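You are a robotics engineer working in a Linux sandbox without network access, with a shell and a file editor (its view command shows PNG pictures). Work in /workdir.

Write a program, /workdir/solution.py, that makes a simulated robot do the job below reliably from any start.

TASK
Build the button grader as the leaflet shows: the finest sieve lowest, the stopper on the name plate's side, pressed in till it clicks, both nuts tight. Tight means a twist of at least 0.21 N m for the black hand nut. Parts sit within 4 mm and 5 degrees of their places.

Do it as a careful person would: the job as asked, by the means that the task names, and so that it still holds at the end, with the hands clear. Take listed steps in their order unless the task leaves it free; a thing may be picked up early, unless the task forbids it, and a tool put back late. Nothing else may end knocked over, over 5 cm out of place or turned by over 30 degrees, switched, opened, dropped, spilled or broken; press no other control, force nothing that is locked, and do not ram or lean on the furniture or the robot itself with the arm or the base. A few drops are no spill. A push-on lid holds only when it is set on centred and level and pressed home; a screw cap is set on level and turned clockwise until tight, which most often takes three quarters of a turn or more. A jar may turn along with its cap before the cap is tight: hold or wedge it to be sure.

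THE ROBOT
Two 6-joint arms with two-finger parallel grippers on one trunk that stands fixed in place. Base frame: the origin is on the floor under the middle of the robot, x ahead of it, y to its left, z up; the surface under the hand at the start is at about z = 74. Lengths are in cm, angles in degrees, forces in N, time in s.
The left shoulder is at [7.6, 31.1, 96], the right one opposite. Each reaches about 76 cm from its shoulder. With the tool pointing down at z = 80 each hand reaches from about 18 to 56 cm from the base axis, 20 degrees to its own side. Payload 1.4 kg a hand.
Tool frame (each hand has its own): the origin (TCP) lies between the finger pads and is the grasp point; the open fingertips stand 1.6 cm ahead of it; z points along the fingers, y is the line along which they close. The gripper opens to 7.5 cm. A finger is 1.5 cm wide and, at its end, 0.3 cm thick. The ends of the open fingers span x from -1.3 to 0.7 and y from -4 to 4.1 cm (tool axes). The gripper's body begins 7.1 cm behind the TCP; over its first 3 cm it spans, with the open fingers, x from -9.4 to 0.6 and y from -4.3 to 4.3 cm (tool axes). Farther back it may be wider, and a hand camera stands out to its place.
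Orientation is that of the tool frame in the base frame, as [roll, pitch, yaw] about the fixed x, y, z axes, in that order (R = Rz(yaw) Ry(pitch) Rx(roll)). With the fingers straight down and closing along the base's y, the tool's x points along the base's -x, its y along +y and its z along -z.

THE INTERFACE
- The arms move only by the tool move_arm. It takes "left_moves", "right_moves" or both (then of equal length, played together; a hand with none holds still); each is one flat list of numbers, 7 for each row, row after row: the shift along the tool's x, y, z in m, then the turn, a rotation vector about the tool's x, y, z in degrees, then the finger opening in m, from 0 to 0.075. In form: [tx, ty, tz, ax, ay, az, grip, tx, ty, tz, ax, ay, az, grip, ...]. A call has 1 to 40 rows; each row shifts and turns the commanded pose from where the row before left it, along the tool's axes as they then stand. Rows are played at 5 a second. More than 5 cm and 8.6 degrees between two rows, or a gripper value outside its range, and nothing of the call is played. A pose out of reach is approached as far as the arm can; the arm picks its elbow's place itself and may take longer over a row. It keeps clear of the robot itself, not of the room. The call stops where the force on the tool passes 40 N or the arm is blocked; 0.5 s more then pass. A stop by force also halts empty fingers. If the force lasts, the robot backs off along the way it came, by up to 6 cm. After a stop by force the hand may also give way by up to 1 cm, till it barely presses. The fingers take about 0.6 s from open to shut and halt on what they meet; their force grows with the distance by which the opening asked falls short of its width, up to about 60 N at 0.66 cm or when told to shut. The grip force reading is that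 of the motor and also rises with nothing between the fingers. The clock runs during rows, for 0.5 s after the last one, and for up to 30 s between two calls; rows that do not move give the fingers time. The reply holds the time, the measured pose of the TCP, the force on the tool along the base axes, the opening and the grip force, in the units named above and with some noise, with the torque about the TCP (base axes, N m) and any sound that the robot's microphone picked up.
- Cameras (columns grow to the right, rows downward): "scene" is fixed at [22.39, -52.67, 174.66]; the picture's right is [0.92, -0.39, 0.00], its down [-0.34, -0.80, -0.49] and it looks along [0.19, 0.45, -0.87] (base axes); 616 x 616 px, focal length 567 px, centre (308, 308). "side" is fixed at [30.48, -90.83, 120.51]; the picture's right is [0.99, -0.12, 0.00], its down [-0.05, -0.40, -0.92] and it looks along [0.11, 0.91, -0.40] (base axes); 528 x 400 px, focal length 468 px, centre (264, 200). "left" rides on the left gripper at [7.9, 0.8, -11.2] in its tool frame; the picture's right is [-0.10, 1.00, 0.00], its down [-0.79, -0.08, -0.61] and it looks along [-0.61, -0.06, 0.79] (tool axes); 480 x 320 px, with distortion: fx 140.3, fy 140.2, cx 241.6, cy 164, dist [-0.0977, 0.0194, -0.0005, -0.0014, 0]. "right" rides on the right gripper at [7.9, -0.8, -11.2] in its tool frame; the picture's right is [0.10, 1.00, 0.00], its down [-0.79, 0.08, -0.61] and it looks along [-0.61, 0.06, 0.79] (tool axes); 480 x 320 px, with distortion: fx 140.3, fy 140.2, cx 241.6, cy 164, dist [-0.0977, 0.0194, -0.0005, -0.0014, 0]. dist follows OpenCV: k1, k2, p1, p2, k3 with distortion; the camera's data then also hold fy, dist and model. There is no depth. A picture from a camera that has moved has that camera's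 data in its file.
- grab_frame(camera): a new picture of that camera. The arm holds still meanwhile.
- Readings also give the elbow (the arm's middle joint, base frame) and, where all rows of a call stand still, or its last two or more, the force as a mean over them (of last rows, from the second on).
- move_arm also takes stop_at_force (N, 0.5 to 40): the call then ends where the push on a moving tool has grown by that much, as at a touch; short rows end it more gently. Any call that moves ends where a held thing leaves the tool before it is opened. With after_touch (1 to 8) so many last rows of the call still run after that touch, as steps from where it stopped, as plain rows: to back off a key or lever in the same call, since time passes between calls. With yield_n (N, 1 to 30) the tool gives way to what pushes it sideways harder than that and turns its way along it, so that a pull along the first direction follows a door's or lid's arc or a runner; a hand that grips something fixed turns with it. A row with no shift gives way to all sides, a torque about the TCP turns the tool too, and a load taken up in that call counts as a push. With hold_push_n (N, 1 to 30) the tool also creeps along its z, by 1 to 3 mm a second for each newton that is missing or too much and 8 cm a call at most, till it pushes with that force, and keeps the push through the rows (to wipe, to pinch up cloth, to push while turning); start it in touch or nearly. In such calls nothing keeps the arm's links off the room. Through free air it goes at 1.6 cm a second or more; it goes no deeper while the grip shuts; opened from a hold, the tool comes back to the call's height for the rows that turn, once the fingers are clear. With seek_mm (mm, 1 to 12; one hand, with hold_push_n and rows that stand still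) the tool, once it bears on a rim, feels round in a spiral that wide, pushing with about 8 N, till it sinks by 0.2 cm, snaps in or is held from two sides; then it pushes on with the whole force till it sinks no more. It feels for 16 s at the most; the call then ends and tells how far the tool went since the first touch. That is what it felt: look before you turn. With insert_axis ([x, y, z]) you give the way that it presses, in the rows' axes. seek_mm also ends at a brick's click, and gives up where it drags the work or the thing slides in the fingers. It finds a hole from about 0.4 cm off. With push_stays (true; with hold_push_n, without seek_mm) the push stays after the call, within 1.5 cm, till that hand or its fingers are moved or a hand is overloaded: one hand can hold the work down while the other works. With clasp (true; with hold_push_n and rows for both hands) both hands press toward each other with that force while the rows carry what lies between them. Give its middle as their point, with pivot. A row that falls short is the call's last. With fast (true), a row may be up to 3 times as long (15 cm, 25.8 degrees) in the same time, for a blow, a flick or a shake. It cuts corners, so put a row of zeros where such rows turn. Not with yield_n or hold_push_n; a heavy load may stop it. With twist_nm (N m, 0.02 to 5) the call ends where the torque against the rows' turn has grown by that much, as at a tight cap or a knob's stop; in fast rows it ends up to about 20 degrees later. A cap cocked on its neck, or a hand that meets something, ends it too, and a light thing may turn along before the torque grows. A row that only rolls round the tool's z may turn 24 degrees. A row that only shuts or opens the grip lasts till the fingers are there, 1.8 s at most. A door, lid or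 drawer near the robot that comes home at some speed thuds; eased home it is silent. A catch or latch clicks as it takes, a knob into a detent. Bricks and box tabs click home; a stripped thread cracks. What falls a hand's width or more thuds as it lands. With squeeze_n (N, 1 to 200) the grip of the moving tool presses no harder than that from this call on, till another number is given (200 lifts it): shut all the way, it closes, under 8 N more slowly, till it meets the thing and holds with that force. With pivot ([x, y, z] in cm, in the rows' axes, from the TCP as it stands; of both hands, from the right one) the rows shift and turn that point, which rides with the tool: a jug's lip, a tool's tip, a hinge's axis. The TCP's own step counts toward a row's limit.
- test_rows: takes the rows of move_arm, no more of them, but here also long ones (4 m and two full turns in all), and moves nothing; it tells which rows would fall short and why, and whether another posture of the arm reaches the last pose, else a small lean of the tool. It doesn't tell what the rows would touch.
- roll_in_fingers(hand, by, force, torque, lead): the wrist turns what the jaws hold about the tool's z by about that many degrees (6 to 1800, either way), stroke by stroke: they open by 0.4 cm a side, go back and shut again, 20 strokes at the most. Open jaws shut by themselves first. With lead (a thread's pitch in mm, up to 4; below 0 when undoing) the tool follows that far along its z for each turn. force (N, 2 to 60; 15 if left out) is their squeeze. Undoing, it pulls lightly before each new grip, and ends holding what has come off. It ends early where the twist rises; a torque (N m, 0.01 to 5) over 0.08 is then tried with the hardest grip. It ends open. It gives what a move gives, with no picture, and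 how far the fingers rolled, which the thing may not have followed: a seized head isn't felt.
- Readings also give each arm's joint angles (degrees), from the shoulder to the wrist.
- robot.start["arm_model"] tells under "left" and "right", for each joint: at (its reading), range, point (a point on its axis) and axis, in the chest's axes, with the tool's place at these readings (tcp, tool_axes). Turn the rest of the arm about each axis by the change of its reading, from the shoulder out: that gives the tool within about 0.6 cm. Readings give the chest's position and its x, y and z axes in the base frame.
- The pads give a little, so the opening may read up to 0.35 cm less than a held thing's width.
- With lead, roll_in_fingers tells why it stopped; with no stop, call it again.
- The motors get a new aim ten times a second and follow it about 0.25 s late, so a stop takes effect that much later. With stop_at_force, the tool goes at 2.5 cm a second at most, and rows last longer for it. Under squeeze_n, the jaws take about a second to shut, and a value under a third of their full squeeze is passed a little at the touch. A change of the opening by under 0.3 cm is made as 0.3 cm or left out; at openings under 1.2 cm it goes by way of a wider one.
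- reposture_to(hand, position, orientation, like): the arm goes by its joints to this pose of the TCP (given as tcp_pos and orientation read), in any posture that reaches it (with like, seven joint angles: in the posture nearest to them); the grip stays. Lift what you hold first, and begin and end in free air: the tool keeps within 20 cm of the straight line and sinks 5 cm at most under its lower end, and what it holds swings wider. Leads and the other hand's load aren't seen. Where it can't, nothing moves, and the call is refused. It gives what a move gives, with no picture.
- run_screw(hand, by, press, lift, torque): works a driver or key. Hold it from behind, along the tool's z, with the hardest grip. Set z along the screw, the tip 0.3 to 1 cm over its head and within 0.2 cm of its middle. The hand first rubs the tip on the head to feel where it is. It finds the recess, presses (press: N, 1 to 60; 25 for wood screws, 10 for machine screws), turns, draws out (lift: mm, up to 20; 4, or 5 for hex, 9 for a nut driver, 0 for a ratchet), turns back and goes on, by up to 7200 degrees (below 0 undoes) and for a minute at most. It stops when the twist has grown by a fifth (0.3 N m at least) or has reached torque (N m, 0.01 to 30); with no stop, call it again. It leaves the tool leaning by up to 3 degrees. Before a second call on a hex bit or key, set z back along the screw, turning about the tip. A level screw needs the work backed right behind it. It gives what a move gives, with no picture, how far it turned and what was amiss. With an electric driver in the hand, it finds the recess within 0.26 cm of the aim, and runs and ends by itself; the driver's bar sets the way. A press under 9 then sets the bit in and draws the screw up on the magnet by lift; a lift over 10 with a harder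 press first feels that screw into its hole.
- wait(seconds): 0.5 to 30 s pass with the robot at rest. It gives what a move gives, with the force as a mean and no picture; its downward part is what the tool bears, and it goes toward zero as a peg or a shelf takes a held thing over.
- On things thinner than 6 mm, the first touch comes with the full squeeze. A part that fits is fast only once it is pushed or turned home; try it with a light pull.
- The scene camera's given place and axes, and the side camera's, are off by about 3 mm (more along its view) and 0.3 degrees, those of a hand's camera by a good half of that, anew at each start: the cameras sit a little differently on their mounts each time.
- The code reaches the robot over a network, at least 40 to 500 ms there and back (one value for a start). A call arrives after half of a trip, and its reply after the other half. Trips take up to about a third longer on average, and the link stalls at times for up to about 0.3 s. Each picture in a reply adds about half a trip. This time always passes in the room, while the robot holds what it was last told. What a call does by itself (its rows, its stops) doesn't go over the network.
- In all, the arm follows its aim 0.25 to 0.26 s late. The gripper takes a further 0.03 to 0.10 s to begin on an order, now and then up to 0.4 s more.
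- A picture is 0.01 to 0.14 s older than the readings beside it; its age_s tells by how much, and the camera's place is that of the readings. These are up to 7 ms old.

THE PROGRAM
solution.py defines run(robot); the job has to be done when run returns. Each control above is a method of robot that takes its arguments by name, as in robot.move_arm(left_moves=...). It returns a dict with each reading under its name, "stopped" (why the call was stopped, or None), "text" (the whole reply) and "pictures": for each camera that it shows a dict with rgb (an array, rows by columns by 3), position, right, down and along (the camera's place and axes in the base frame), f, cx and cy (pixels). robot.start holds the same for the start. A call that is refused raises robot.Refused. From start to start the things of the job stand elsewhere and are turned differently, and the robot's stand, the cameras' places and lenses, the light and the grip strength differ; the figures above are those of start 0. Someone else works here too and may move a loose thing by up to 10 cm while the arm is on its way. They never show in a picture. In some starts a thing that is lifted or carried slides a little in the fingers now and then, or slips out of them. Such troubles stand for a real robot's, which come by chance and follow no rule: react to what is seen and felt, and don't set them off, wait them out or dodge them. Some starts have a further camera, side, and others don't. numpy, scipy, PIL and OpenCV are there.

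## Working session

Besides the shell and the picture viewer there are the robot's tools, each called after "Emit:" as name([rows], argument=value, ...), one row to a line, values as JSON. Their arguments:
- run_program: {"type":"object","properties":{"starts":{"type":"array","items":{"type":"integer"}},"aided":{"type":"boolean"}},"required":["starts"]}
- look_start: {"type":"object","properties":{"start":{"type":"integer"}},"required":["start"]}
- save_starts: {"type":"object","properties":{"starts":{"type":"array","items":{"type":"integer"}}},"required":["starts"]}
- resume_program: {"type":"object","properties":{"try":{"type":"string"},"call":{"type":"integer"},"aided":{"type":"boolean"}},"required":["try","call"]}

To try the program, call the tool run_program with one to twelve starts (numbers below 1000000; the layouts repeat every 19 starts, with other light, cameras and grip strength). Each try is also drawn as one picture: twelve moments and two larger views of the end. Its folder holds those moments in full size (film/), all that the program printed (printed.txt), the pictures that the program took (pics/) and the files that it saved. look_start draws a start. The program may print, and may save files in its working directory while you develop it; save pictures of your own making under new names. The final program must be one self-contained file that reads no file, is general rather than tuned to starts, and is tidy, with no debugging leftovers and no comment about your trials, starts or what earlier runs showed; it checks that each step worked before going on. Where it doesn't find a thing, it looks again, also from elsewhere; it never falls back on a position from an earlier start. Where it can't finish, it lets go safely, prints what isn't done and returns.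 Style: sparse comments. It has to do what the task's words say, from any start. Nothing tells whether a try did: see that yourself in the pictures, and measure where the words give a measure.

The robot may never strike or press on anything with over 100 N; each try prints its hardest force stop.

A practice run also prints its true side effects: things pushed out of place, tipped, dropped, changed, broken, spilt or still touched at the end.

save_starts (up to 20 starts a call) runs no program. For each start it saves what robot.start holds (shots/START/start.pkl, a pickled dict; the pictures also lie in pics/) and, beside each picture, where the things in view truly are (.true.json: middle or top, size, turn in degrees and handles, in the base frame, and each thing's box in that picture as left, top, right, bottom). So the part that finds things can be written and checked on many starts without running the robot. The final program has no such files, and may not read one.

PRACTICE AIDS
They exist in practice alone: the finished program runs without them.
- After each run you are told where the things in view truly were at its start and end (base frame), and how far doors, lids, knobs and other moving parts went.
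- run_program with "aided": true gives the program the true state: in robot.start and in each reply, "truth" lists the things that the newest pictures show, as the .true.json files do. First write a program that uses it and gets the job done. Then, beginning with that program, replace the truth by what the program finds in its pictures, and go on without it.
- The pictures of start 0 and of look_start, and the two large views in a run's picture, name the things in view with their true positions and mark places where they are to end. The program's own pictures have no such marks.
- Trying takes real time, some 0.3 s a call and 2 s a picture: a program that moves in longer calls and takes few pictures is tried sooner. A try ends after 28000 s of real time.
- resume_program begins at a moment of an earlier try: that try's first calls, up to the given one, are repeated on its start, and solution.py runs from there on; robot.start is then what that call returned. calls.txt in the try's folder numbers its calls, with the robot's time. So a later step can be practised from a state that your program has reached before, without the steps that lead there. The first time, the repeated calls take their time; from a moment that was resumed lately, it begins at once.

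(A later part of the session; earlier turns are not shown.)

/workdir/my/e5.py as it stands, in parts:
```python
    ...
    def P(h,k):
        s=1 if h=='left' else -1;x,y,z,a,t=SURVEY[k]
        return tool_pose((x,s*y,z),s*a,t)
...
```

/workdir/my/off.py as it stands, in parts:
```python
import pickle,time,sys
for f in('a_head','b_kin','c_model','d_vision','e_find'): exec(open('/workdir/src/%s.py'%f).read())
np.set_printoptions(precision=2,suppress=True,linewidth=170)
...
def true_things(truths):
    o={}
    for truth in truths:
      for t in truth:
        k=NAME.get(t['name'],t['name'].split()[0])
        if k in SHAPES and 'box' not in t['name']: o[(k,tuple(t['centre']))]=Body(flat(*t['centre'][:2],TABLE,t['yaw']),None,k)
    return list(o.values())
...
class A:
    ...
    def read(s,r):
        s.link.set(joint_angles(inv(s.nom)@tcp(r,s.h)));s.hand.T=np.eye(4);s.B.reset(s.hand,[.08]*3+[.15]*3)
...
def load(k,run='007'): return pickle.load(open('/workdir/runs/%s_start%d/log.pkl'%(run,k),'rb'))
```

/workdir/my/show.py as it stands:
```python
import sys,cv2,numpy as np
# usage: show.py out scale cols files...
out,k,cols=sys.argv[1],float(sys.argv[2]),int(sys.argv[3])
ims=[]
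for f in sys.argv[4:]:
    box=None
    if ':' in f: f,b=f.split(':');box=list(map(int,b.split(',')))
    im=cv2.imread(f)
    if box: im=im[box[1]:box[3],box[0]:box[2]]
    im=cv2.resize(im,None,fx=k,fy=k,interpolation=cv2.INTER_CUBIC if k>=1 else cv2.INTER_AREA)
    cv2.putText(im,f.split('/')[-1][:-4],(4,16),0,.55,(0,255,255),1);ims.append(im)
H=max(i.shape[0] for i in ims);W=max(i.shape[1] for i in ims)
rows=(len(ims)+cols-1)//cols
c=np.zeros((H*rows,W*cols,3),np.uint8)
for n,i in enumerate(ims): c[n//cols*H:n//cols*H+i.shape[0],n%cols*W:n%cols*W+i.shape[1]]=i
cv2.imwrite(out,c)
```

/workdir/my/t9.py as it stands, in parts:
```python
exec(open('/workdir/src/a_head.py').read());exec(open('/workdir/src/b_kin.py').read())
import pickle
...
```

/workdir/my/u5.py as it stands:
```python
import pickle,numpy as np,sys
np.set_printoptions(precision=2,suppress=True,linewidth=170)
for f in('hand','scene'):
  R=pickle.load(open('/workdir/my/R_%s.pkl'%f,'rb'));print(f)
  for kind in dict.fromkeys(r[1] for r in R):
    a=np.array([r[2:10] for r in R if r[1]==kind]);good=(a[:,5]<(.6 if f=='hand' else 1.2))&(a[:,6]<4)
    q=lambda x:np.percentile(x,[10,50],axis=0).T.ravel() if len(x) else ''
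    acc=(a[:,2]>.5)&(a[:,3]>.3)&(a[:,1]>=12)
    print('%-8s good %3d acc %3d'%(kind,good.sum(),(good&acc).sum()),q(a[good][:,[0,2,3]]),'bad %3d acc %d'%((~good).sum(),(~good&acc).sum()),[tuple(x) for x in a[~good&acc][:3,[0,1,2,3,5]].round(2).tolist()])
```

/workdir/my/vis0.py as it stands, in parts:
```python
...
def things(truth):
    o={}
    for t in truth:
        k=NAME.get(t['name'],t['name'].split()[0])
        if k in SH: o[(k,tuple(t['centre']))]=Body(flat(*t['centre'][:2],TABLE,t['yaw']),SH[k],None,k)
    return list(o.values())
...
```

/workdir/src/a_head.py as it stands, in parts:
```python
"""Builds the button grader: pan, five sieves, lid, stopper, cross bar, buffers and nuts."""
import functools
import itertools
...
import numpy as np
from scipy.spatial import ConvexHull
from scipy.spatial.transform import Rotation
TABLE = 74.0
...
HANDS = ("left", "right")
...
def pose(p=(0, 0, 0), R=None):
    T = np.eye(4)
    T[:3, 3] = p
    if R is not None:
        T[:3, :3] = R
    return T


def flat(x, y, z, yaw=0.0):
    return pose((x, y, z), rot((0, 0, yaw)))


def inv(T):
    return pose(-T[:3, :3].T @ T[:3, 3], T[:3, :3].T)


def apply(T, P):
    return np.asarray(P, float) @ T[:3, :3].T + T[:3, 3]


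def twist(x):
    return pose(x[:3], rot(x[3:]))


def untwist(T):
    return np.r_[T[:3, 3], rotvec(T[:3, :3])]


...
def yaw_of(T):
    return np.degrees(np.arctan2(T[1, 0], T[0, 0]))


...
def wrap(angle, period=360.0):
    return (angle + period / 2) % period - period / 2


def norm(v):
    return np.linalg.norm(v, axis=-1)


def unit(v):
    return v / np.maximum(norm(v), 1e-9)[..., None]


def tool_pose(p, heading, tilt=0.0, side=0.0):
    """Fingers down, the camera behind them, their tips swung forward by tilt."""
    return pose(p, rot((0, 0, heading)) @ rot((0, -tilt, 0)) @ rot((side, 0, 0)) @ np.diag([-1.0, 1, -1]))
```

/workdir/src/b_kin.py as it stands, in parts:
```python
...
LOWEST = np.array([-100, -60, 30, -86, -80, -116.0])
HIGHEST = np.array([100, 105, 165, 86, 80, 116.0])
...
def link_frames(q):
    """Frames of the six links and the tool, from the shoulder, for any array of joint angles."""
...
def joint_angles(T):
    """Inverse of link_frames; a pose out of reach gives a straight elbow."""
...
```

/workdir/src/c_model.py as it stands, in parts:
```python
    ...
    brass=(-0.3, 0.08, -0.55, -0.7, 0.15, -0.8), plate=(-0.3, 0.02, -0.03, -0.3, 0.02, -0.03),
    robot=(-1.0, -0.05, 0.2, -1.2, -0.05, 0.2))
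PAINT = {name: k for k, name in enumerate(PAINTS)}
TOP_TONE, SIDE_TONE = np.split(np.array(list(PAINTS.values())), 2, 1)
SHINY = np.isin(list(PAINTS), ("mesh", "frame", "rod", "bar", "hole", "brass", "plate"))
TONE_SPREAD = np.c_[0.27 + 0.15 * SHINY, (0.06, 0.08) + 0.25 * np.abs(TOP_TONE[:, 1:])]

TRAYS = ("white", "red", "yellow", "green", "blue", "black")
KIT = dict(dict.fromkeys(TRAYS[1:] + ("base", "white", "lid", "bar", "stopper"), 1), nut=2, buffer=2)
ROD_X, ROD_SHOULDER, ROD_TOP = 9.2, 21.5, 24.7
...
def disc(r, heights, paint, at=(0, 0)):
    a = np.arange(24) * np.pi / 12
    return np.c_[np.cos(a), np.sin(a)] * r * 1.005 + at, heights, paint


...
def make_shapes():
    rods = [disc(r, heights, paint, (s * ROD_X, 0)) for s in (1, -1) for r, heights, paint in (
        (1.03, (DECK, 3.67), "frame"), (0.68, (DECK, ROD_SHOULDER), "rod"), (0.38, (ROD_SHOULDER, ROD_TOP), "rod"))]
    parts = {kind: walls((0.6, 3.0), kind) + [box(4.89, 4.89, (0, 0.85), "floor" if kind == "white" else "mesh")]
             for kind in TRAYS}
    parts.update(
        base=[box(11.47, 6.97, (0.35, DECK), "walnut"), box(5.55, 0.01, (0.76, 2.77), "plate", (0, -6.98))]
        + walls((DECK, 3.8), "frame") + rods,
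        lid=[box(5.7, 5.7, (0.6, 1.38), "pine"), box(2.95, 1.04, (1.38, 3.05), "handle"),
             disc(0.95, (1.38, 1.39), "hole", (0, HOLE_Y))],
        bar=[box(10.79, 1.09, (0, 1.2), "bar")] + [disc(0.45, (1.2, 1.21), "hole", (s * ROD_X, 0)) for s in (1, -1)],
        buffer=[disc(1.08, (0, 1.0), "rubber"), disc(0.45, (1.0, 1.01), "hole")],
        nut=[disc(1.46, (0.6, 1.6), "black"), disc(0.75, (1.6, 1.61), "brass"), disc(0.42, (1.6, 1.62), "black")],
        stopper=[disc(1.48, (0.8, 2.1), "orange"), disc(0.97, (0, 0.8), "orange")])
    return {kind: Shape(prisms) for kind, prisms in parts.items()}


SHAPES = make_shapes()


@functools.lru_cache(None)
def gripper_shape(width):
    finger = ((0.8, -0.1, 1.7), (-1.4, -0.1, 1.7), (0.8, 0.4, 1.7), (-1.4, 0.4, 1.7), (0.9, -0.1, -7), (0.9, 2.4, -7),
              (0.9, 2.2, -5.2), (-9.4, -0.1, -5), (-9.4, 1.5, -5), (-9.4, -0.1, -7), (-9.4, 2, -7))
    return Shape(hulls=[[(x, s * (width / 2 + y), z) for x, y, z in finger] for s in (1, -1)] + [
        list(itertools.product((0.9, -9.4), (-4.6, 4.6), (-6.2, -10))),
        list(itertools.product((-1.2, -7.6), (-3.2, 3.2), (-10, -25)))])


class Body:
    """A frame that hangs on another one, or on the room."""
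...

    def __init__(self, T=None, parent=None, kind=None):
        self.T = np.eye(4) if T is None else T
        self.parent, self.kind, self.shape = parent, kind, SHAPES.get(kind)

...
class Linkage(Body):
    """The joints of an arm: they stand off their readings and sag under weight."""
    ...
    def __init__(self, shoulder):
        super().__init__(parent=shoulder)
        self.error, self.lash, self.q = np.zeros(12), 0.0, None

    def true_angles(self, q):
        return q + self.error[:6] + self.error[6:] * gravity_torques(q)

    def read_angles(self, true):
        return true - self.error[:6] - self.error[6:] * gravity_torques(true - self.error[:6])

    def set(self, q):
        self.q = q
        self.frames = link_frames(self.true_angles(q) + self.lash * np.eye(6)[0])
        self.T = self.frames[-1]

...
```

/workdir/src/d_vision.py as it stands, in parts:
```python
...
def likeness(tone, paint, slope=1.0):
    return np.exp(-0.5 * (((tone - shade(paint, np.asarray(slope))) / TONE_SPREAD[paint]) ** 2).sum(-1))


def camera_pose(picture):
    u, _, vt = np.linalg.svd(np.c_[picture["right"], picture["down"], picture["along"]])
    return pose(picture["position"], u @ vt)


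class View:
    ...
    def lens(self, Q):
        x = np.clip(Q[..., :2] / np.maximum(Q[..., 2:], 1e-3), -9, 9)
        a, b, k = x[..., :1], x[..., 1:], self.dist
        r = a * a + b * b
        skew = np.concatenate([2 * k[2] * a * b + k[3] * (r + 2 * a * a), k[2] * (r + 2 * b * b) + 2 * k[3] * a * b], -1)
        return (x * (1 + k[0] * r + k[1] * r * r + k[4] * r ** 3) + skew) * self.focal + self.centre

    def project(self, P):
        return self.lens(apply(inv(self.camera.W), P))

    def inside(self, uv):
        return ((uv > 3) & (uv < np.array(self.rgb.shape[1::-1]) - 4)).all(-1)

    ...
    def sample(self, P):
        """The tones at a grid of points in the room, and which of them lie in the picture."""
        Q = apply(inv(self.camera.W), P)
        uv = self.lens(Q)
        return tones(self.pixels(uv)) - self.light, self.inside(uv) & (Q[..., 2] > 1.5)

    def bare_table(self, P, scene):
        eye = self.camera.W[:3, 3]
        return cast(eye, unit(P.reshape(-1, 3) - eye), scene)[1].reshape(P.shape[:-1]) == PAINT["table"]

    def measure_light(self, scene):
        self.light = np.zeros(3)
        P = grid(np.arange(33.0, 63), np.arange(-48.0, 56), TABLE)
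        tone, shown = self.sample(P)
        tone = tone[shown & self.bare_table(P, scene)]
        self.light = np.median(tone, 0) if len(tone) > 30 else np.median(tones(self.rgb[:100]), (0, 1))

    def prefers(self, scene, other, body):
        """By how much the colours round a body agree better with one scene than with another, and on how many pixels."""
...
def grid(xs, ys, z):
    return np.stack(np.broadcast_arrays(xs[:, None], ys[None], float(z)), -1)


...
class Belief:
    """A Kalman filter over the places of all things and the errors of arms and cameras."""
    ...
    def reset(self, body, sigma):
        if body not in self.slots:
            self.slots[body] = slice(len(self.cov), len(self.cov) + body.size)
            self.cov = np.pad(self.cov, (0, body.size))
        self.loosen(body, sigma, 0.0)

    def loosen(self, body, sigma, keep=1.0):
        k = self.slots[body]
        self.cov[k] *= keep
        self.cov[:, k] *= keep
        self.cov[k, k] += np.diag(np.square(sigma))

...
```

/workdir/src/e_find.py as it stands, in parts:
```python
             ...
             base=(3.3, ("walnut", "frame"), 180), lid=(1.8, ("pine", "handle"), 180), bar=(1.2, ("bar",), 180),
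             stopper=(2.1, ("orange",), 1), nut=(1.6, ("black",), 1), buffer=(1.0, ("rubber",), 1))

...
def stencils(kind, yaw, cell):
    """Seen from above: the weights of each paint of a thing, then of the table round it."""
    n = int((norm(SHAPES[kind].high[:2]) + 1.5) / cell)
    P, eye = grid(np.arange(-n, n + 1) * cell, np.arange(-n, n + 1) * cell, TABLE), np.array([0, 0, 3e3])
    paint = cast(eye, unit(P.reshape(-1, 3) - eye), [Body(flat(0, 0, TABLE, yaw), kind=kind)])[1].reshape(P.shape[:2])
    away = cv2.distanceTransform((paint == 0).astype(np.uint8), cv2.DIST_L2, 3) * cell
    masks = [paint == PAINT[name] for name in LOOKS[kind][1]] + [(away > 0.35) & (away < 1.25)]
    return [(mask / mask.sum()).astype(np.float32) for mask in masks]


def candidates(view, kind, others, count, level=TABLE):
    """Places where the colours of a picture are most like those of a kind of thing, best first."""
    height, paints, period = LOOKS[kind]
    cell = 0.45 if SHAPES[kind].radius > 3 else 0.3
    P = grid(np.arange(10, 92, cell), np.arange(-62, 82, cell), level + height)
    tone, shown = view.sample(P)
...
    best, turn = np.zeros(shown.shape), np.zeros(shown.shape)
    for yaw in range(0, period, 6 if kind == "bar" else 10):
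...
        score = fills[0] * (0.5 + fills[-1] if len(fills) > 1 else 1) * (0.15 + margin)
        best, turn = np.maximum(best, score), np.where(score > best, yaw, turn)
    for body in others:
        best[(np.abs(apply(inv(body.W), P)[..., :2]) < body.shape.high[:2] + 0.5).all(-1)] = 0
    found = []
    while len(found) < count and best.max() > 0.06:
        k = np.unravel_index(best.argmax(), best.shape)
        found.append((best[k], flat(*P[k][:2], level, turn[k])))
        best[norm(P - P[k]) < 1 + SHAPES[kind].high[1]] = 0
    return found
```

```bash
cd /workdir && python3 - <<'E'
s=open('src/e_find.py').read()
s=s.replace('''    maps = [(likeness(tone, PAINT[name]) * shown).round(3).astype(np.float32) for name in paints + ("table",)]
''','''    size = [fft.next_fast_len(n + 64, True) for n in shown.shape]
    maps = fft.rfft2(np.float32([likeness(tone, PAINT[name]) * shown for name in paints + ("table",)]).round(3), size)
''')
s=s.replace('''        *fills, margin = (cv2.filter2D(m, -1, s, borderType=cv2.BORDER_CONSTANT) for m, s in zip(maps, stencils(kind, yaw, cell)))
''','''        weights = stencils(kind, yaw, cell)
        n = weights.shape[1] // 2
        *fills, margin = fft.irfft2(maps * fft.rfft2(weights, size), size)[:, n:n + P.shape[0], n:n + P.shape[1]]
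''')
s=s.replace("return [(mask / mask.sum()).astype(np.float32) for mask in masks]","return np.float32([mask[::-1, ::-1] / mask.sum() for mask in masks])")
open('src/e_find.py','w').write(s)
s=open('src/a_head.py').read()
s=s.replace("from scipy.spatial import ConvexHull","from scipy import fft\nfrom scipy.spatial import ConvexHull")
open('src/a_head.py','w').write(s)
E
export OMP_NUM_THREADS=1 OPENBLAS_NUM_THREADS=1; (python3 my/u4.py hand & python3 my/u4.py scene; wait); python3 my/u5.py
```

```text
70.59148168563843
240.29597783088684
hand
red      good  52 acc  43 [0.09 0.16 0.8  0.86 0.28 0.39] bad  58 acc 0 []
yellow   good  34 acc  28 [0.14 0.2  0.78 0.88 0.27 0.4 ] bad  56 acc 0 []
green    good  42 acc  33 [0.08 0.19 0.8  0.89 0.26 0.41] bad  58 acc 0 []
blue     good  24 acc  18 [0.07 0.21 0.72 0.84 0.12 0.44] bad  40 acc 1 [(0.12, 193.0, 0.62, 0.34, 0.89)]
black    good  41 acc  37 [0.16 0.26 0.76 0.83 0.31 0.4 ] bad  92 acc 0 []
base     good  47 acc  47 [0.18 0.25 0.77 0.85 0.39 0.48] bad  73 acc 0 []
white    good  29 acc  29 [0.25 0.48 0.64 0.77 0.54 0.66] bad 111 acc 7 [(0.19, 44.0, 0.52, 0.55, 37.94), (0.23, 87.0, 0.63, 0.54, 0.16), (0.38, 73.0, 0.67, 0.48, 0.69)]
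lid      good  41 acc  41 [0.28 0.41 0.67 0.81 0.56 0.68] bad  87 acc 7 [(0.22, 98.0, 0.78, 0.57, 0.07), (0.39, 109.0, 0.71, 0.54, 0.11), (0.38, 44.0, 0.76, 0.63, 0.19)]
bar      good  42 acc  42 [0.43 0.57 0.83 0.9  0.53 0.72] bad  98 acc 54 [(0.63, 114.0, 0.78, 0.74, 1.86), (0.3, 162.0, 0.55, 0.46, 41.72), (0.46, 131.0, 0.68, 0.57, 1.4)]
stopper  good  47 acc  40 [0.17 0.38 0.78 0.91 0.35 0.57] bad  54 acc 0 []
nut      good  21 acc   8 [0.18 0.26 0.61 0.71 0.18 0.26] bad 187 acc 0 []
buffer   good  72 acc  55 [0.36 0.55 0.62 0.76 0.22 0.44] bad 138 acc 0 []
scene
red      good  14 acc  13 [0.16 0.24 0.81 0.89 0.33 0.42] bad  24 acc 5 [(0.21, 280.0, 0.84, 0.33, 1.64), (0.28, 317.0, 0.93, 0.46, 1.54), (0.22, 328.0, 0.79, 0.41, 1.33)]
yellow   good  12 acc  12 [0.12 0.26 0.83 0.94 0.4  0.45] bad  26 acc 5 [(0.12, 189.0, 0.86, 0.34, 1.95), (0.27, 254.0, 0.85, 0.46, 1.8), (0.12, 143.0, 0.86, 0.35, 1.88)]
green    good  17 acc   6 [0.21 0.25 0.79 0.88 0.18 0.26] bad  21 acc 2 [(0.25, 335.0, 0.82, 0.36, 1.47), (0.47, 373.0, 0.9, 0.34, 1.38)]
blue     good  10 acc  10 [0.11 0.23 0.84 0.89 0.38 0.42] bad  25 acc 6 [(0.15, 167.0, 0.76, 0.43, 2.21), (0.24, 219.0, 0.91, 0.44, 1.95), (0.29, 194.0, 0.93, 0.45, 1.42)]
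black    good  12 acc   6 [0.2  0.24 0.87 0.92 0.26 0.3 ] bad  26 acc 1 [(0.35, 301.0, 0.88, 0.36, 1.26)]
base     good  13 acc  13 [0.16 0.24 0.79 0.85 0.39 0.51] bad  25 acc 5 [(0.23, 471.0, 0.78, 0.46, 1.79), (0.16, 422.0, 0.7, 0.42, 1.64), (0.37, 743.0, 0.75, 0.53, 1.57)]
white    good  10 acc  10 [0.54 0.59 0.72 0.78 0.55 0.67] bad  28 acc 6 [(0.38, 180.0, 0.69, 0.4, 2.12), (0.65, 229.0, 0.79, 0.75, 1.81), (0.65, 247.0, 0.77, 0.58, 1.38)]
lid      good  12 acc  12 [0.26 0.47 0.77 0.8  0.6  0.72] bad  26 acc 5 [(0.16, 106.0, 0.84, 0.32, 1.52), (0.36, 156.0, 0.77, 0.65, 1.79), (0.38, 106.0, 0.73, 0.65, 1.91)]
bar      good  13 acc  13 [0.49 0.62 0.74 0.9  0.6  0.76] bad  25 acc 20 [(0.37, 114.0, 0.54, 0.39, 41.75), (0.64, 165.0, 0.69, 0.6, 2.47), (0.5, 148.0, 0.79, 0.59, 1.55)]
stopper  good  18 acc  18 [0.26 0.48 0.81 0.92 0.49 0.64] bad  17 acc 2 [(0.47, 28.0, 0.83, 0.63, 1.54), (0.57, 22.0, 0.93, 0.54, 1.44)]
nut      good  20 acc  15 [0.23 0.36 0.73 0.8  0.21 0.33] bad  37 acc 4 [(0.46, 51.0, 0.74, 0.36, 1.5), (0.42, 50.0, 0.77, 0.37, 1.48), (0.3, 52.0, 0.82, 0.3, 1.27)]
buffer   good  31 acc  30 [0.36 0.59 0.89 0.94 0.35 0.49] bad  26 acc 1 [(0.69, 33.0, 0.91, 0.6, 1.41)]
```

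```bash
cd /workdir && cat > my/u6.py <<'E'
exec(open('/workdir/my/off.py').read())
D=pickle.load(open('/workdir/my/cams7.pkl','rb'));rows=[]
for kind in('nut','buffer','stopper'):
  C=[]
  for k in D:
    for h,rgb,pic,W,H in D[k][0]:
        v=View(pic,Body(W))
        for kd,t in D[k][1]:
            uv=v.project(t[:3,3]+[0,0,.8]);d=norm(t[:3,3]-W[:3,3])
            if kd==kind and 15<uv[0]<465 and 15<uv[1]<130 and d<48: C.append(cv2.resize(cv2.getRectSubPix(rgb,(28,28),tuple(map(float,uv))),None,fx=4,fy=4,interpolation=cv2.INTER_CUBIC)[...,::-1])
  C=C[::max(1,len(C)//14)][:14];rows.append(np.hstack(C+[C[0]*0]*(14-len(C))))
cv2.imwrite('my/a.png',np.vstack(rows))
E
python3 my/u6.py
```

```text
[ WARN:0@2.539] global loadsave.cpp:1063 imwrite_ Unsupported depth image for selected encoder is fallbacked to CV_8U.
```

View /workdir/my/a.png

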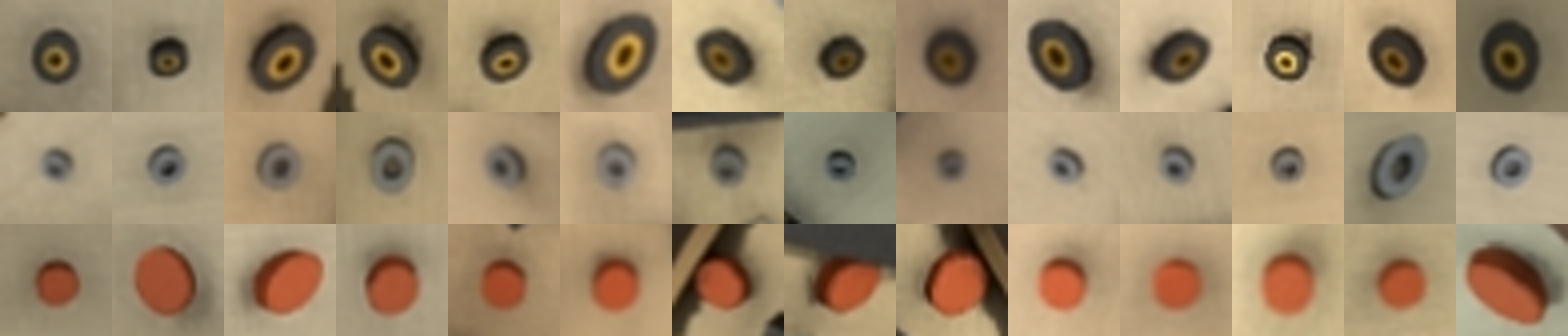

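```bash
cd /workdir && python3 - <<'E'
s=open('src/c_model.py').read()
s=s.replace("    robot=(-1.0,","    nut=(-0.85, -0.02, 0.05, -1.3, -0.02, 0.08), robot=(-1.0,")
s=s.replace("(0.06, 0.08) + 0.25 * np.abs(TOP_TONE[:, 1:])]","(0.05, 0.07) + 0.25 * np.abs(TOP_TONE[:, 1:]) + (0.03, 0.1) * np.abs(TOP_TONE[:, :1])]")
s=s.replace('''nut=[disc(1.46, (0.6, 1.6), "black"), disc(0.75, (1.6, 1.61), "brass"), disc(0.42, (1.6, 1.62), "black")]''','''nut=[disc(1.46, (0.6, 1.6), "nut"), disc(0.78, (1.6, 1.61), "brass"), disc(0.38, (1.6, 1.62), "nut")]''')
s=s.replace('''        self.error, self.lash, self.q = np.zeros(12), 0.0, None
''','''        self.error, self.q = np.r_[np.zeros(6), 0, 0.045, 0.048, 0.2, 0.93, 0], None
''').replace("link_frames(self.true_angles(q) + self.lash * np.eye(6)[0])","link_frames(self.true_angles(q))")
s=s.replace('''SHAPES = make_shapes()
''','''SHAPES = make_shapes()

# Upright blocks that stand for the things as obstacles: x, half length, half width, rounding, bottom, top.
BLOCKS = dict({kind: [(0, 5.7, 5.7, 0, 0, 3.0)] for kind in TRAYS},
              base=[(0, 11.5, 7, 0, 0, 3.8)] + [(s * ROD_X, 0, 0, r, 0, top) for s in (1, -1)
                                                for r, top in ((0.7, ROD_SHOULDER), (0.4, ROD_TOP))],
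              lid=[(0, 5.7, 5.7, 0, 0, 1.4), (0, 3, 1.05, 0, 0, 3.1)], bar=[(0, 10.8, 1.1, 0, 0, 1.2)],
              buffer=[(0, 0, 0, 1.1, 0, 1.0)], nut=[(0, 0, 0, 1.5, 0, 1.6)], stopper=[(0, 0, 0, 1.5, 0, 2.2)])
''')
open('src/c_model.py','w').write(s)
s=open('src/e_find.py').read()
s=s.replace('nut=(1.6, ("black",), 1)','nut=(1.6, ("nut",), 1)')
open('src/e_find.py','w').write(s)
s=open('src/a_head.py').read()
a=s.index('def tool_pose')
s=s[:a]+'''def tool_poses(c):
    """From x, y, z, heading, tilt and side lean: fingers down, the camera behind them, tips swung forward by tilt."""
    c = np.asarray(c, float)
    T = np.zeros(c.shape[:-1] + (4, 4)) + np.eye(4)
    R = Rotation.from_euler("ZYX", (c[..., 3:] * (1, -1, 1)).reshape(-1, 3), degrees=True).as_matrix()
    T[..., :3, :3], T[..., :3, 3] = R.reshape(c.shape[:-1] + (3, 3)) * (-1, 1, -1), c[..., :3]
    return T


def coordinates(T):
    angles = Rotation.from_matrix(T[..., :3, :3].reshape(-1, 3, 3) * (-1, 1, -1)).as_euler("ZYX", degrees=True)
    return np.concatenate([T[..., :3, 3], angles.reshape(T.shape[:-2] + (3,)) * (1, -1, 1)], -1)
'''
s=s.replace("from scipy.spatial import ConvexHull","from scipy.sparse.csgraph import dijkstra\nfrom scipy.spatial import ConvexHull")
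open('src/a_head.py','w').write(s)
E
cat > src/f_arm.py <<'E'


# ---------------------------------------------------------------- an arm with soft, sticking joints

STICKING = np.array([0.38, 0.7, 0.65, 0.45, 0.5, 0.45])
BACKLASH = 0.18
WOBBLE = np.array([0.08] * 3 + [0.15] * 3)
STRIDE = np.array([2.6, 2.6, 2.2, 6.5, 5.0, 5.0])
ARM_BALLS = ((2, (0, 0, 0), 4.5), (2, (7, 0, 5.5), 4.0), (2, (13, 0, 6), 3.6), (2, (19, 0, 6), 3.6),
             (2, (24.5, 0, 6), 4.5), (3, (4, 0, 3.5), 4.0), (3, (7.4, 0, 3.5), 4.0), (4, (0, 0, 0), 4.0))


@functools.lru_cache(None)
def tool_balls(width):
    """Balls (x, y, z, radius) that fill the gripper and its camera."""
    balls = [(-4.4, 0, z, 3.4) for z in (-12, -15)] + [(0.5, 0, -12.5, 1.6), (3, 0, -13, 1.5), (5.5, 0, -13, 1.5)]
    balls += [(8.5, y, -12, 1.7) for y in (-0.8, 0.8)]
    balls += [(x, y, -8.5, 1.5) for x in (-8.1, -5.6, -3.2, -0.7) for y in (-2.9, -1, 1, 2.9)]
    for z, r in ((1.35, 0.25), (0.3, 0.35), (-1, 0.5), (-2.4, 0.7), (-4, 0.95), (-5.8, 1.15)):
        far = max(-1.3 - 1.2 * (1.6 - z), -9.4) + r
        balls += [(x, s * (width / 2 + r), z, r) for x in np.linspace(far, 0.7 - r, 2 + int(-far / 2)) for s in (1, -1)]
    return np.array(balls)


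def read_pose(reply, name):
    return pose(reply[name + "_tcp_pos"], Rotation.from_euler("xyz", reply[name + "_orientation"], degrees=True).as_matrix())


class Arm:
    def __init__(self, name, belief, start):
        self.name, self.belief, self.side = name, belief, 1 if name == "left" else -1
        self.origin = pose(np.round(start["chest position"]) + (6, 30 * self.side, 0))
        self.shoulder = Body(self.origin @ twist(np.array([0, 0, 0, 0, -0.8, 0])))
        self.linkage = Linkage(self.shoulder)
        self.hand = Body(parent=self.linkage)
        self.command = read_pose(start, name)
        self.camera = Body(inv(self.command) @ camera_pose(start["pictures"][name]), self.hand)
        belief.reset(self.shoulder, (1.2, 0.4, 0.3, 0.3, 0.6, 0.3))
        belief.reset(self.linkage, (0.4, 0.5, 0.7, 3, 2, 3, 0, 0.03, 0.03, 0.2, 0.4, 0))
        belief.reset(self.hand, WOBBLE)
        belief.reset(self.camera, [0.17] * 3 + [0.2] * 3)
        self.linkage.set(joint_angles(inv(self.origin) @ self.command))
        self.bias, self.pushing, self.grip, self.held = np.zeros(6), np.zeros(6), 7.5, None
        self.read(start)

    def read(self, reply, route=()):
        """Takes in a reply; the first joint's link trails its motor by a backlash."""
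        before = self.linkage.q
        q = joint_angles(inv(self.origin) @ read_pose(reply, self.name))
        turn = before[0]
        if len(route):
            turn = route[-1][0]
        q[0] = np.clip(turn, q[0] - BACKLASH, q[0] + BACKLASH)
        keep = np.exp(-norm(q - before) / 25)
        self.hand.T = twist(keep * untwist(self.hand.T))
        self.belief.loosen(self.hand, WOBBLE * np.sqrt(1 - keep ** 2), keep)
        self.linkage.set(q)
        self.width, self.torque = reply[self.name + "_gripper_width"], np.array(reply[self.name + "_torque"])
        self.hand.shape = gripper_shape(round(self.width, 1))

    @property
    def place(self):
        return coordinates(self.hand.W)

    @property
    def lag(self):
        """How far the joints stand behind their command."""
        return joint_angles(inv(self.origin) @ self.command) - self.linkage.q

    def angles(self, T):
        """The joint readings at which the tool is truly at T."""
        return self.linkage.read_angles(joint_angles(inv(self.shoulder.W) @ T @ inv(self.hand.T)))

    def frames(self, q):
        return [self.shoulder.W @ frame for frame in link_frames(self.linkage.true_angles(q))]

    def balls(self, q, width, load=None):
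        frames, tool = self.frames(q), tool_balls(round(width, 1))
        if load is not None:
            tool = np.vstack([tool, np.c_[load, np.zeros(len(load))]])
        links = np.stack([frames[k][..., :3, :] @ np.r_[centre, 1] for k, centre, _ in ARM_BALLS], -2)
        hand = np.einsum("...ij,nj->...ni", frames[-1][..., :3, :3], tool[:, :3]) + frames[-1][..., None, :3, 3]
        return np.concatenate([links, hand], -2), np.r_[[ball[2] for ball in ARM_BALLS], tool[:, 3]]

    def route(self, places, pace=1.0):
        """Joint angles, row by row, along straight legs through the places."""
        here, route = self.place, []
        for there in places:
            count = int(1.3 * norm((there - here) / STRIDE) / pace) + 1
            s = np.arange(1, count + 1) / count
            s -= 0.1 * np.sin(2 * np.pi * s) * (count > 3)
            route += list(self.angles(tool_poses(here + s[:, None] * (there - here))))
            here = there
        return route

    def rows(self, route, extra=0.0):
        """Rows whose command leads each joint by as much as it sticks."""
        rows, last = [], self.linkage.q
        for q in route:
            self.pushing = np.clip(self.pushing + (q - last) / 0.06, -1, 1)
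            aim = np.clip(q + self.bias + self.pushing * STICKING + extra, LOWEST - 1.5, HIGHEST + 1.5)
            target, last = self.origin @ link_frames(aim)[-1], q
            step = untwist(inv(self.command) @ target)
            for left in range(int(max(norm(step[:3]) / 4.5, norm(step[3:]) / 8)) + 1, 0, -1):
                step = untwist(inv(self.command) @ target) / left
                rows.append([*step[:3] / 100, *step[3:], self.grip / 100])
                self.command = self.command @ twist(step)
        return rows

    def learn(self, before):
        """After a move through free air: what the joints lag by, beyond their sticking."""
        moved = (np.abs(self.pushing) > 0.95) & ((self.linkage.q - before) * self.pushing > -0.03)
        self.bias += 0.6 * moved * np.clip(self.lag - self.pushing * STICKING - self.bias, -1.5, 1.5)
E
cat > src/g_world.py <<'E'


# ---------------------------------------------------------------- the room as the robot knows it

FLAT = np.array([1, 1, 0.02, 0.1, 0.1, 3])
MAP_X, MAP_Y = np.arange(0.0, 100), np.arange(-70.0, 90)


class World:
    def __init__(self, robot):
        self.robot, self.belief, self.things, self.views = robot, Belief(), [], []
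        self.arms = {name: Arm(name, self.belief, robot.start) for name in HANDS}
        self.cameras = {name: arm.camera for name, arm in self.arms.items()}
        for name, picture in robot.start["pictures"].items():
            if name not in self.cameras:
                self.cameras[name] = Body(camera_pose(picture))
                self.belief.reset(self.cameras[name], (0.4, 0.4, 0.7, 0.35, 0.35, 0.35))
        self.table = self.tall = None

    @property
    def scene(self):
        return self.things + [arm.hand for arm in self.arms.values()]

    def all(self, kind):
        return [thing for thing in self.things if thing.kind == kind]

    def other(self, arm):
        return self.arms["left" if arm.name == "right" else "right"]

    def hang(self, thing, parent, W, sigma):
        thing.parent, thing.T = parent, W if parent is None else inv(parent.W) @ W
        self.belief.reset(thing, sigma)

    def look(self, *names, pictures=None):
        """Takes pictures and fits all known things to them; returns the views and each thing's support."""
        views = [View((pictures or self.robot.grab_frame(camera=name)["pictures"])[name], self.cameras[name])
                 for name in names]
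        support = {}
        if self.things:
            doubt = max(self.belief.doubt(view.camera, self.things[0])[3:].max() for view in views)
            support = self.belief.fit(views, self.things, self.scene, (20, 12, 7, 4, 2.5) if doubt > 1.2 else (8, 4, 2.5))
        for name, view in zip(names, views):
            view.measure_light(self.scene)
            self.views.append((name, view, {arm: (arm.linkage.q, arm.hand.shape) for arm in self.arms.values()}))
        del self.views[:-20]
        return views, support

    def recall(self, count):
        """The last views, placed by what is now known of the arms, each with the grippers as they then stood."""
        recalled = []
        for name, view, postures in self.views[-count:]:
            hands = {arm.name: Body(arm.frames(q)[-1], shape=shape) for arm, (q, shape) in postures.items()}
            view = copy.copy(view)
            view.camera = Body(hands[name].W @ self.cameras[name].T if name in hands else self.cameras[name].W)
            recalled.append((view, list(hands.values())))
        return recalled

    def judge(self, thing, views, still):
        """Fits a proposed thing to the views; the score is over 1 where edges and colours both agree."""
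        own, edges, colours = Belief(), np.zeros(2), np.zeros(2)
        own.reset(thing, 2 * FLAT * (1, 1, 1, 1, 1, 2 * (thing.shape.radius > 3)))
        for k, (view, hands) in enumerate(views):
            own.loosen(thing, 0.15 * FLAT)
            edges += own.fit([view], [thing], still + hands + [thing], (4, 2.5) if k else (10, 6, 4, 2.5))[thing]
            colours += view.prefers(still + hands + [thing], still + hands, thing)
        return min(edges[1] / (edges[0] + 8) / 0.45, colours[0] / (colours[1] + 10) / 0.2)

    def turn_round(self, thing, views):
        """Settles which way round the name plate or the lid's hole is."""
        turned = Body(thing.W @ flat(0, 0, 0, 180), kind=thing.kind)
        still = [other for other in self.things if other is not thing and other.parent is None]
        gain, pixels = sum(view.prefers(still + hands + [turned], still + hands + [thing], thing) for view, hands in views)
        if gain > 0:
            self.hang(thing, None, turned.W, 0.2 * FLAT)
        return abs(gain) / (pixels + 10)

    def search(self, kinds, count):
        """Looks for the missing things of these kinds in the last views."""
        views = self.recall(count)
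        for kind in kinds:
            if len(self.all(kind)) == KIT[kind]:
                continue
            still = [thing for thing in self.things if thing.parent is None or thing.parent.kind == "base"]
            proposals = [(score, k, W) for k, (view, _) in enumerate(views) for score, W in candidates(view, kind, still, 3)]
            tried = []
            for _, k, W in sorted(proposals, key=lambda entry: -entry[0]):
                if len(tried) < 8 and all(norm(W[:3, 3] - thing.W[:3, 3]) > 2 or score < 1 for score, thing in tried):
                    thing = Body(W, kind=kind)
                    near = sorted(views, key=lambda entry: blur(entry[0], W) * (entry is not views[k]))[:4]
                    tried.append((self.judge(thing, near, still), thing))
                    if sum(score > 1.5 for score, _ in tried) == KIT[kind] - len(self.all(kind)):
                        break
            for score, thing in sorted(tried, key=lambda entry: -entry[0]):
                apart = all(norm(thing.W[:3, 3] - twin.W[:3, 3]) > 2 for twin in self.all(kind))
                if score > 1 and apart and len(self.all(kind)) < KIT[kind]:
                    self.things.append(thing)
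                    self.belief.reset(thing, FLAT * (1, 1, 1, 1, 1, thing.shape.radius > 3))
                    if kind in ("base", "lid"):
                        self.turn_round(thing, views)

    def map_table(self):
        """Where the bare table is, and how far each spot is from tall things behind the work."""
        P = grid(MAP_X, MAP_Y, TABLE)
        yes, no = np.zeros((2,) + P.shape[:2])
        for view, hands in self.recall(len(self.views)):
            tone, shown = view.sample(P)
            weight = shown * view.bare_table(P, self.things + hands) / norm(P - view.camera.W[:3, 3]) ** 2
            like = likeness(tone * (0.7, 1, 1), PAINT["table"]) > 0.25
            yes, no = yes + weight * like, no + weight * ~like
        table = yes > 0.6 * no
        for thing in self.things:
            table |= (np.abs(apply(inv(thing.W), P)[..., :2]) < thing.shape.high[:2] + 0.5).all(-1)
        foreign = cv2.morphologyEx(np.uint8(~table), cv2.MORPH_OPEN, np.ones((6, 6)))
        self.table = cv2.distanceTransform(1 - foreign, cv2.DIST_L2, 5) - 1
        self.tall = cv2.distanceTransform(1 - foreign * (P[..., 0] > 50), cv2.DIST_L2, 5) - 0.5


def blur(view, W):
    """Centimetres to a pixel at a place; huge where the view does not hold it."""
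    Q = apply(inv(view.camera.W), W[:3, 3])
    return norm(Q) / view.focal[0] if Q[2] > 2 and view.inside(view.lens(Q)) else 1e3


def lookup(chart, P):
    i, j = (np.clip(np.round(P[..., k] - axis[0]).astype(int), 0, len(axis) - 1) for k, axis in enumerate((MAP_X, MAP_Y)))
    return chart[i, j]
E
python3 - <<'E'
s=open('/workdir/src/c_model.py').read()
s=s.replace("def __init__(self, T=None, parent=None, kind=None):","def __init__(self, T=None, parent=None, kind=None, shape=None):").replace("parent, kind, SHAPES.get(kind)","parent, kind, SHAPES.get(kind, shape)")
open('/workdir/src/c_model.py','w').write(s)
s=open('/workdir/src/a_head.py').read()
s=s.replace("import functools","import copy\nimport functools")
open('/workdir/src/a_head.py','w').write(s)
E
sed -i "s/'d_vision','e_find')/'d_vision','e_find','f_arm','g_world')/" my/off.py
cat > my/u7.py <<'E'
exec(open('/workdir/my/off.py').read())
ims=[]
for k in map(int,sys.argv[2:]):
    L=load(k);T=true_things([s[2]['truth'] for s in L]);t0=time.time()
    class Rb: start=pickle.load(open('/workdir/shots/%d/start.pkl'%k,'rb'))
    w=World(Rb);P=Rb.start['pictures'];BIG=[q for q in KIT if SHAPES[q].radius>3 and q!='bar']
    w.look('scene',pictures=P);w.search(BIG,1);n0=len(w.things)
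    for s in L:
        if s[1]=='scene': continue
        for a in w.arms.values(): a.read(s[3])
        w.look(s[1],pictures=s[2]['pictures'])
        if len(w.things)<3: w.search(BIG,1)
    t1=time.time();w.search(KIT,20);tr=[w.turn_round(w.all(q)[0],w.recall(20)) for q in('base','lid')];t2=time.time();w.map_table()
    A_=np.array([b.W[:2,3] for b in w.things]);tt=[min([o for o in T if o.kind==b.kind],key=lambda o:norm(o.T[:3,3]-b.T[:3,3])) for b in w.things];B_=np.array([o.T[:2,3] for o in tt])
    za,zb=A_@[1,1j],B_@[1,1j];r=np.vdot(za[:n0]-za[:n0].mean(),zb[:n0]-zb[:n0].mean());r/=abs(r);e=np.abs((za-za[:n0].mean())*r+zb[:n0].mean()-zb)
    print(k,'first',n0,'all',len(w.things),'t %.0f %.0f %.0f'%(t1-t0,t2-t1,time.time()-t2),'gauge',np.round(zb[:n0].mean()-za[:n0].mean(),1),'%.1f'%np.degrees(np.angle(r)),'err',e.max().round(2),w.things[e.argmax()].kind,'turn',np.array(tr),[(b.kind,round(wrap(yaw_of(o.T)-yaw_of(b.T)))) for b,o in zip(w.things,tt) if b.kind in('base','lid')],[q for q in KIT if len(w.all(q))<KIT[q]])
    im=np.dstack([np.clip(w.table*40,0,200),np.clip(w.table*40,0,200),(w.tall<0)*255]).astype(np.uint8)
    for b in w.things: cv2.circle(im,(int(b.W[1,3]+70),int(b.W[0,3])),int(b.shape.high[0]),(0,100,0))
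    ims.append(im[::-1,::-1])
cv2.imwrite('my/%s.png'%sys.argv[1],cv2.resize(np.hstack(ims),None,fx=2,fy=2,interpolation=0))
E
export OMP_NUM_THREADS=1 OPENBLAS_NUM_THREADS=1; (python3 my/u7.py b 0 1 2 3 4 & python3 my/u7.py c 5 6 7 8 9; wait); python3 my/show.py my/a.png 1 1 my/b.png my/c.png
```

```text
5 first 8 all 14 t 7 19 1 gauge (0.2+1.4j) 0.8 err 0.12 nut turn [0.87 0.55] [('base', 1), ('lid', 1)] []
6 first 8 all 14 t 6 18 1 gauge (-0.5+0.1j) 0.0 err 0.2 nut turn [0.71 0.38] [('base', 0), ('lid', 0)] []
7 first 8 all 14 t 8 20 1 gauge (-0.4-0.2j) -0.2 err 0.24 buffer turn [0.77 0.45] [('base', 0), ('lid', 0)] []
8 first 8 all 14 t 7 19 1 gauge (-0.2+0.7j) 0.5 err 0.09 white turn [0.61 0.57] [('base', 1), ('lid', 0)] []
9 first 8 all 14 t 7 19 1 gauge (-0.1+0j) 0.0 err 0.07 nut turn [0.78 0.54] [('base', 0), ('lid', 0)] []
0 first 8 all 14 t 8 19 1 gauge (-0.2-0j) -0.2 err 0.11 blue turn [0.77 0.44] [('base', 0), ('lid', 0)] []
1 first 7 all 13 t 6 22 1 gauge (0.2-1j) -0.6 err 0.24 nut turn [0.59 0.53] [('base', 0), ('lid', -1)] ['nut']
2 first 6 all 14 t 8 26 1 gauge (0.4+0j) 0.1 err 0.15 buffer turn [0.6  0.64] [('base', 1), ('lid', 0)] []
3 first 7 all 14 t 8 20 1 gauge (0.3+0.5j) 0.2 err 0.17 nut turn [0.74 0.51] [('base', 0), ('lid', 0)] []
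4 first 6 all 14 t 7 23 1 gauge (1.4+0.8j) 0.4 err 0.21 white turn [0.69 0.4 ] [('base', 0), ('lid', 1)] []
```

View /workdir/my/a.png

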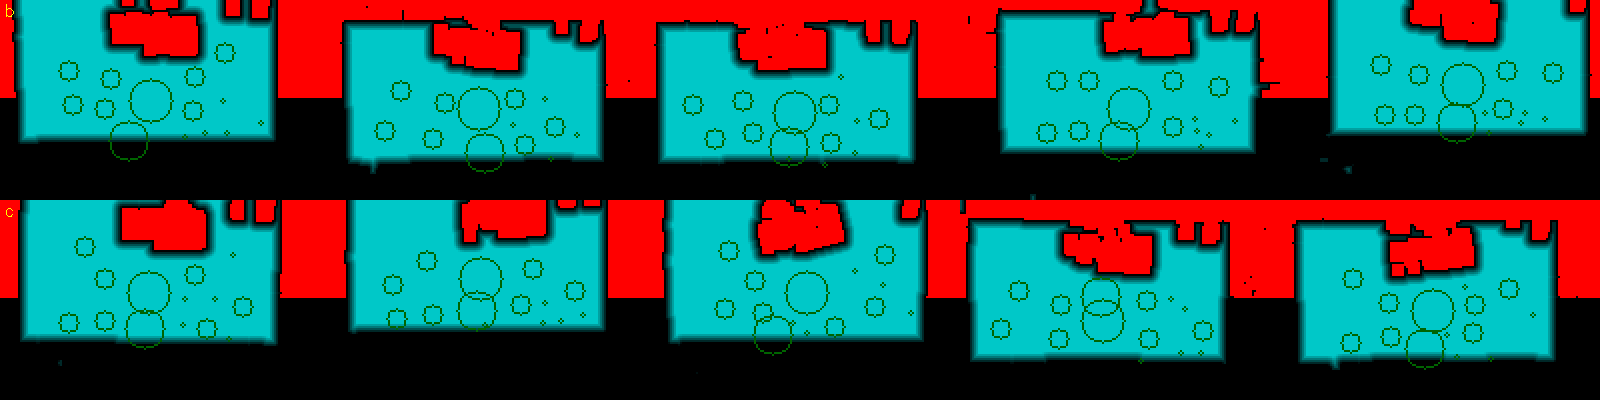

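```bash
cd /workdir && cat > my/u8.py <<'E'
exec(open('/workdir/my/off.py').read())
x0,x1,y1,z0,z1=map(float,sys.argv[1:6]);ims=[]
for k,cam in((0,'scene'),(1,'scene'),(7,'scene'),(10,'scene'),(14,'scene'),(16,'scene')):
    S=pickle.load(open('/workdir/shots/%d/start.pkl'%k,'rb'));p=S['pictures'][cam];v=View(p,Body(camera_pose(p)));im=(np.clip((p['rgb']/255.)**.6,0,1)*255).astype(np.uint8)[:,:,::-1].copy()
    C=np.array(list(itertools.product((x0,x1),(-y1,y1),(z0,z1))));uv=v.project(C)
    for i in range(8):
        for j in range(i):
            if bin(i^j).count('1')==1: cv2.line(im,tuple(map(int,uv[i])),tuple(map(int,uv[j])),(0,255,0),1)
    ims.append(im[:,:300] if im.shape[0]==616 else cv2.resize(im,(616,616))[:,:300])
cv2.imwrite('my/a.png',np.hstack(ims))
E
python3 my/u8.py -10 13 43 83 89
```

```text
(no output)
```

View /workdir/my/a.png

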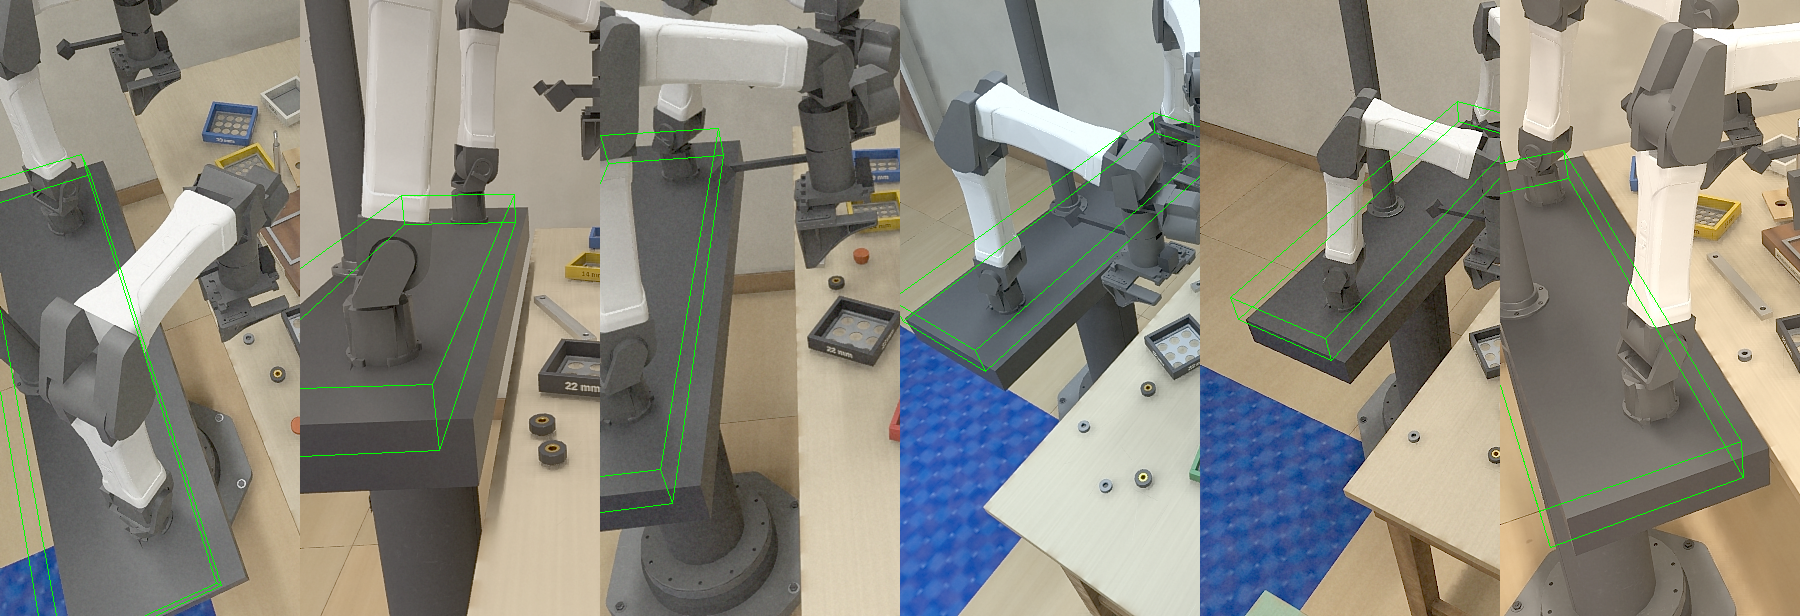

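```bash
cd /workdir && cat > /tmp/t.py <<'E'
exec(open('/workdir/my/off.py').read())
for obs in({1:(173,419),10:(105,371),14:(155,360),7:(113,487),16:(265,452)},{1:(178,486),10:(103,386),14:(151,383),7:(110,519),16:(269,485)}):
  A_=np.zeros((3,3));b=np.zeros(3);R=[]
  for k,(u,v) in obs.items():
    p=pickle.load(open('/workdir/shots/%d/start.pkl'%k,'rb'))['pictures']['scene'];W=camera_pose(p);d=unit(W[:3,:3]@[(u-p['cx'])/p['f'],(v-p['cy'])/p['f'],1]);M=np.eye(3)-np.outer(d,d);A_+=M;b+=M@W[:3,3];R.append((M,W[:3,3]))
  x=np.linalg.solve(A_,b);print(x,[round(norm(M@(x-c)),1) for M,c in R])
E
python3 /tmp/t.py
```

```text
[ 16.69 -41.46  84.14] [np.float64(1.4), np.float64(0.1), np.float64(0.7), np.float64(0.9), np.float64(0.2)]
[ 16.23 -42.94  79.56] [np.float64(0.4), np.float64(0.8), np.float64(1.0), np.float64(0.2), np.float64(0.4)]
```

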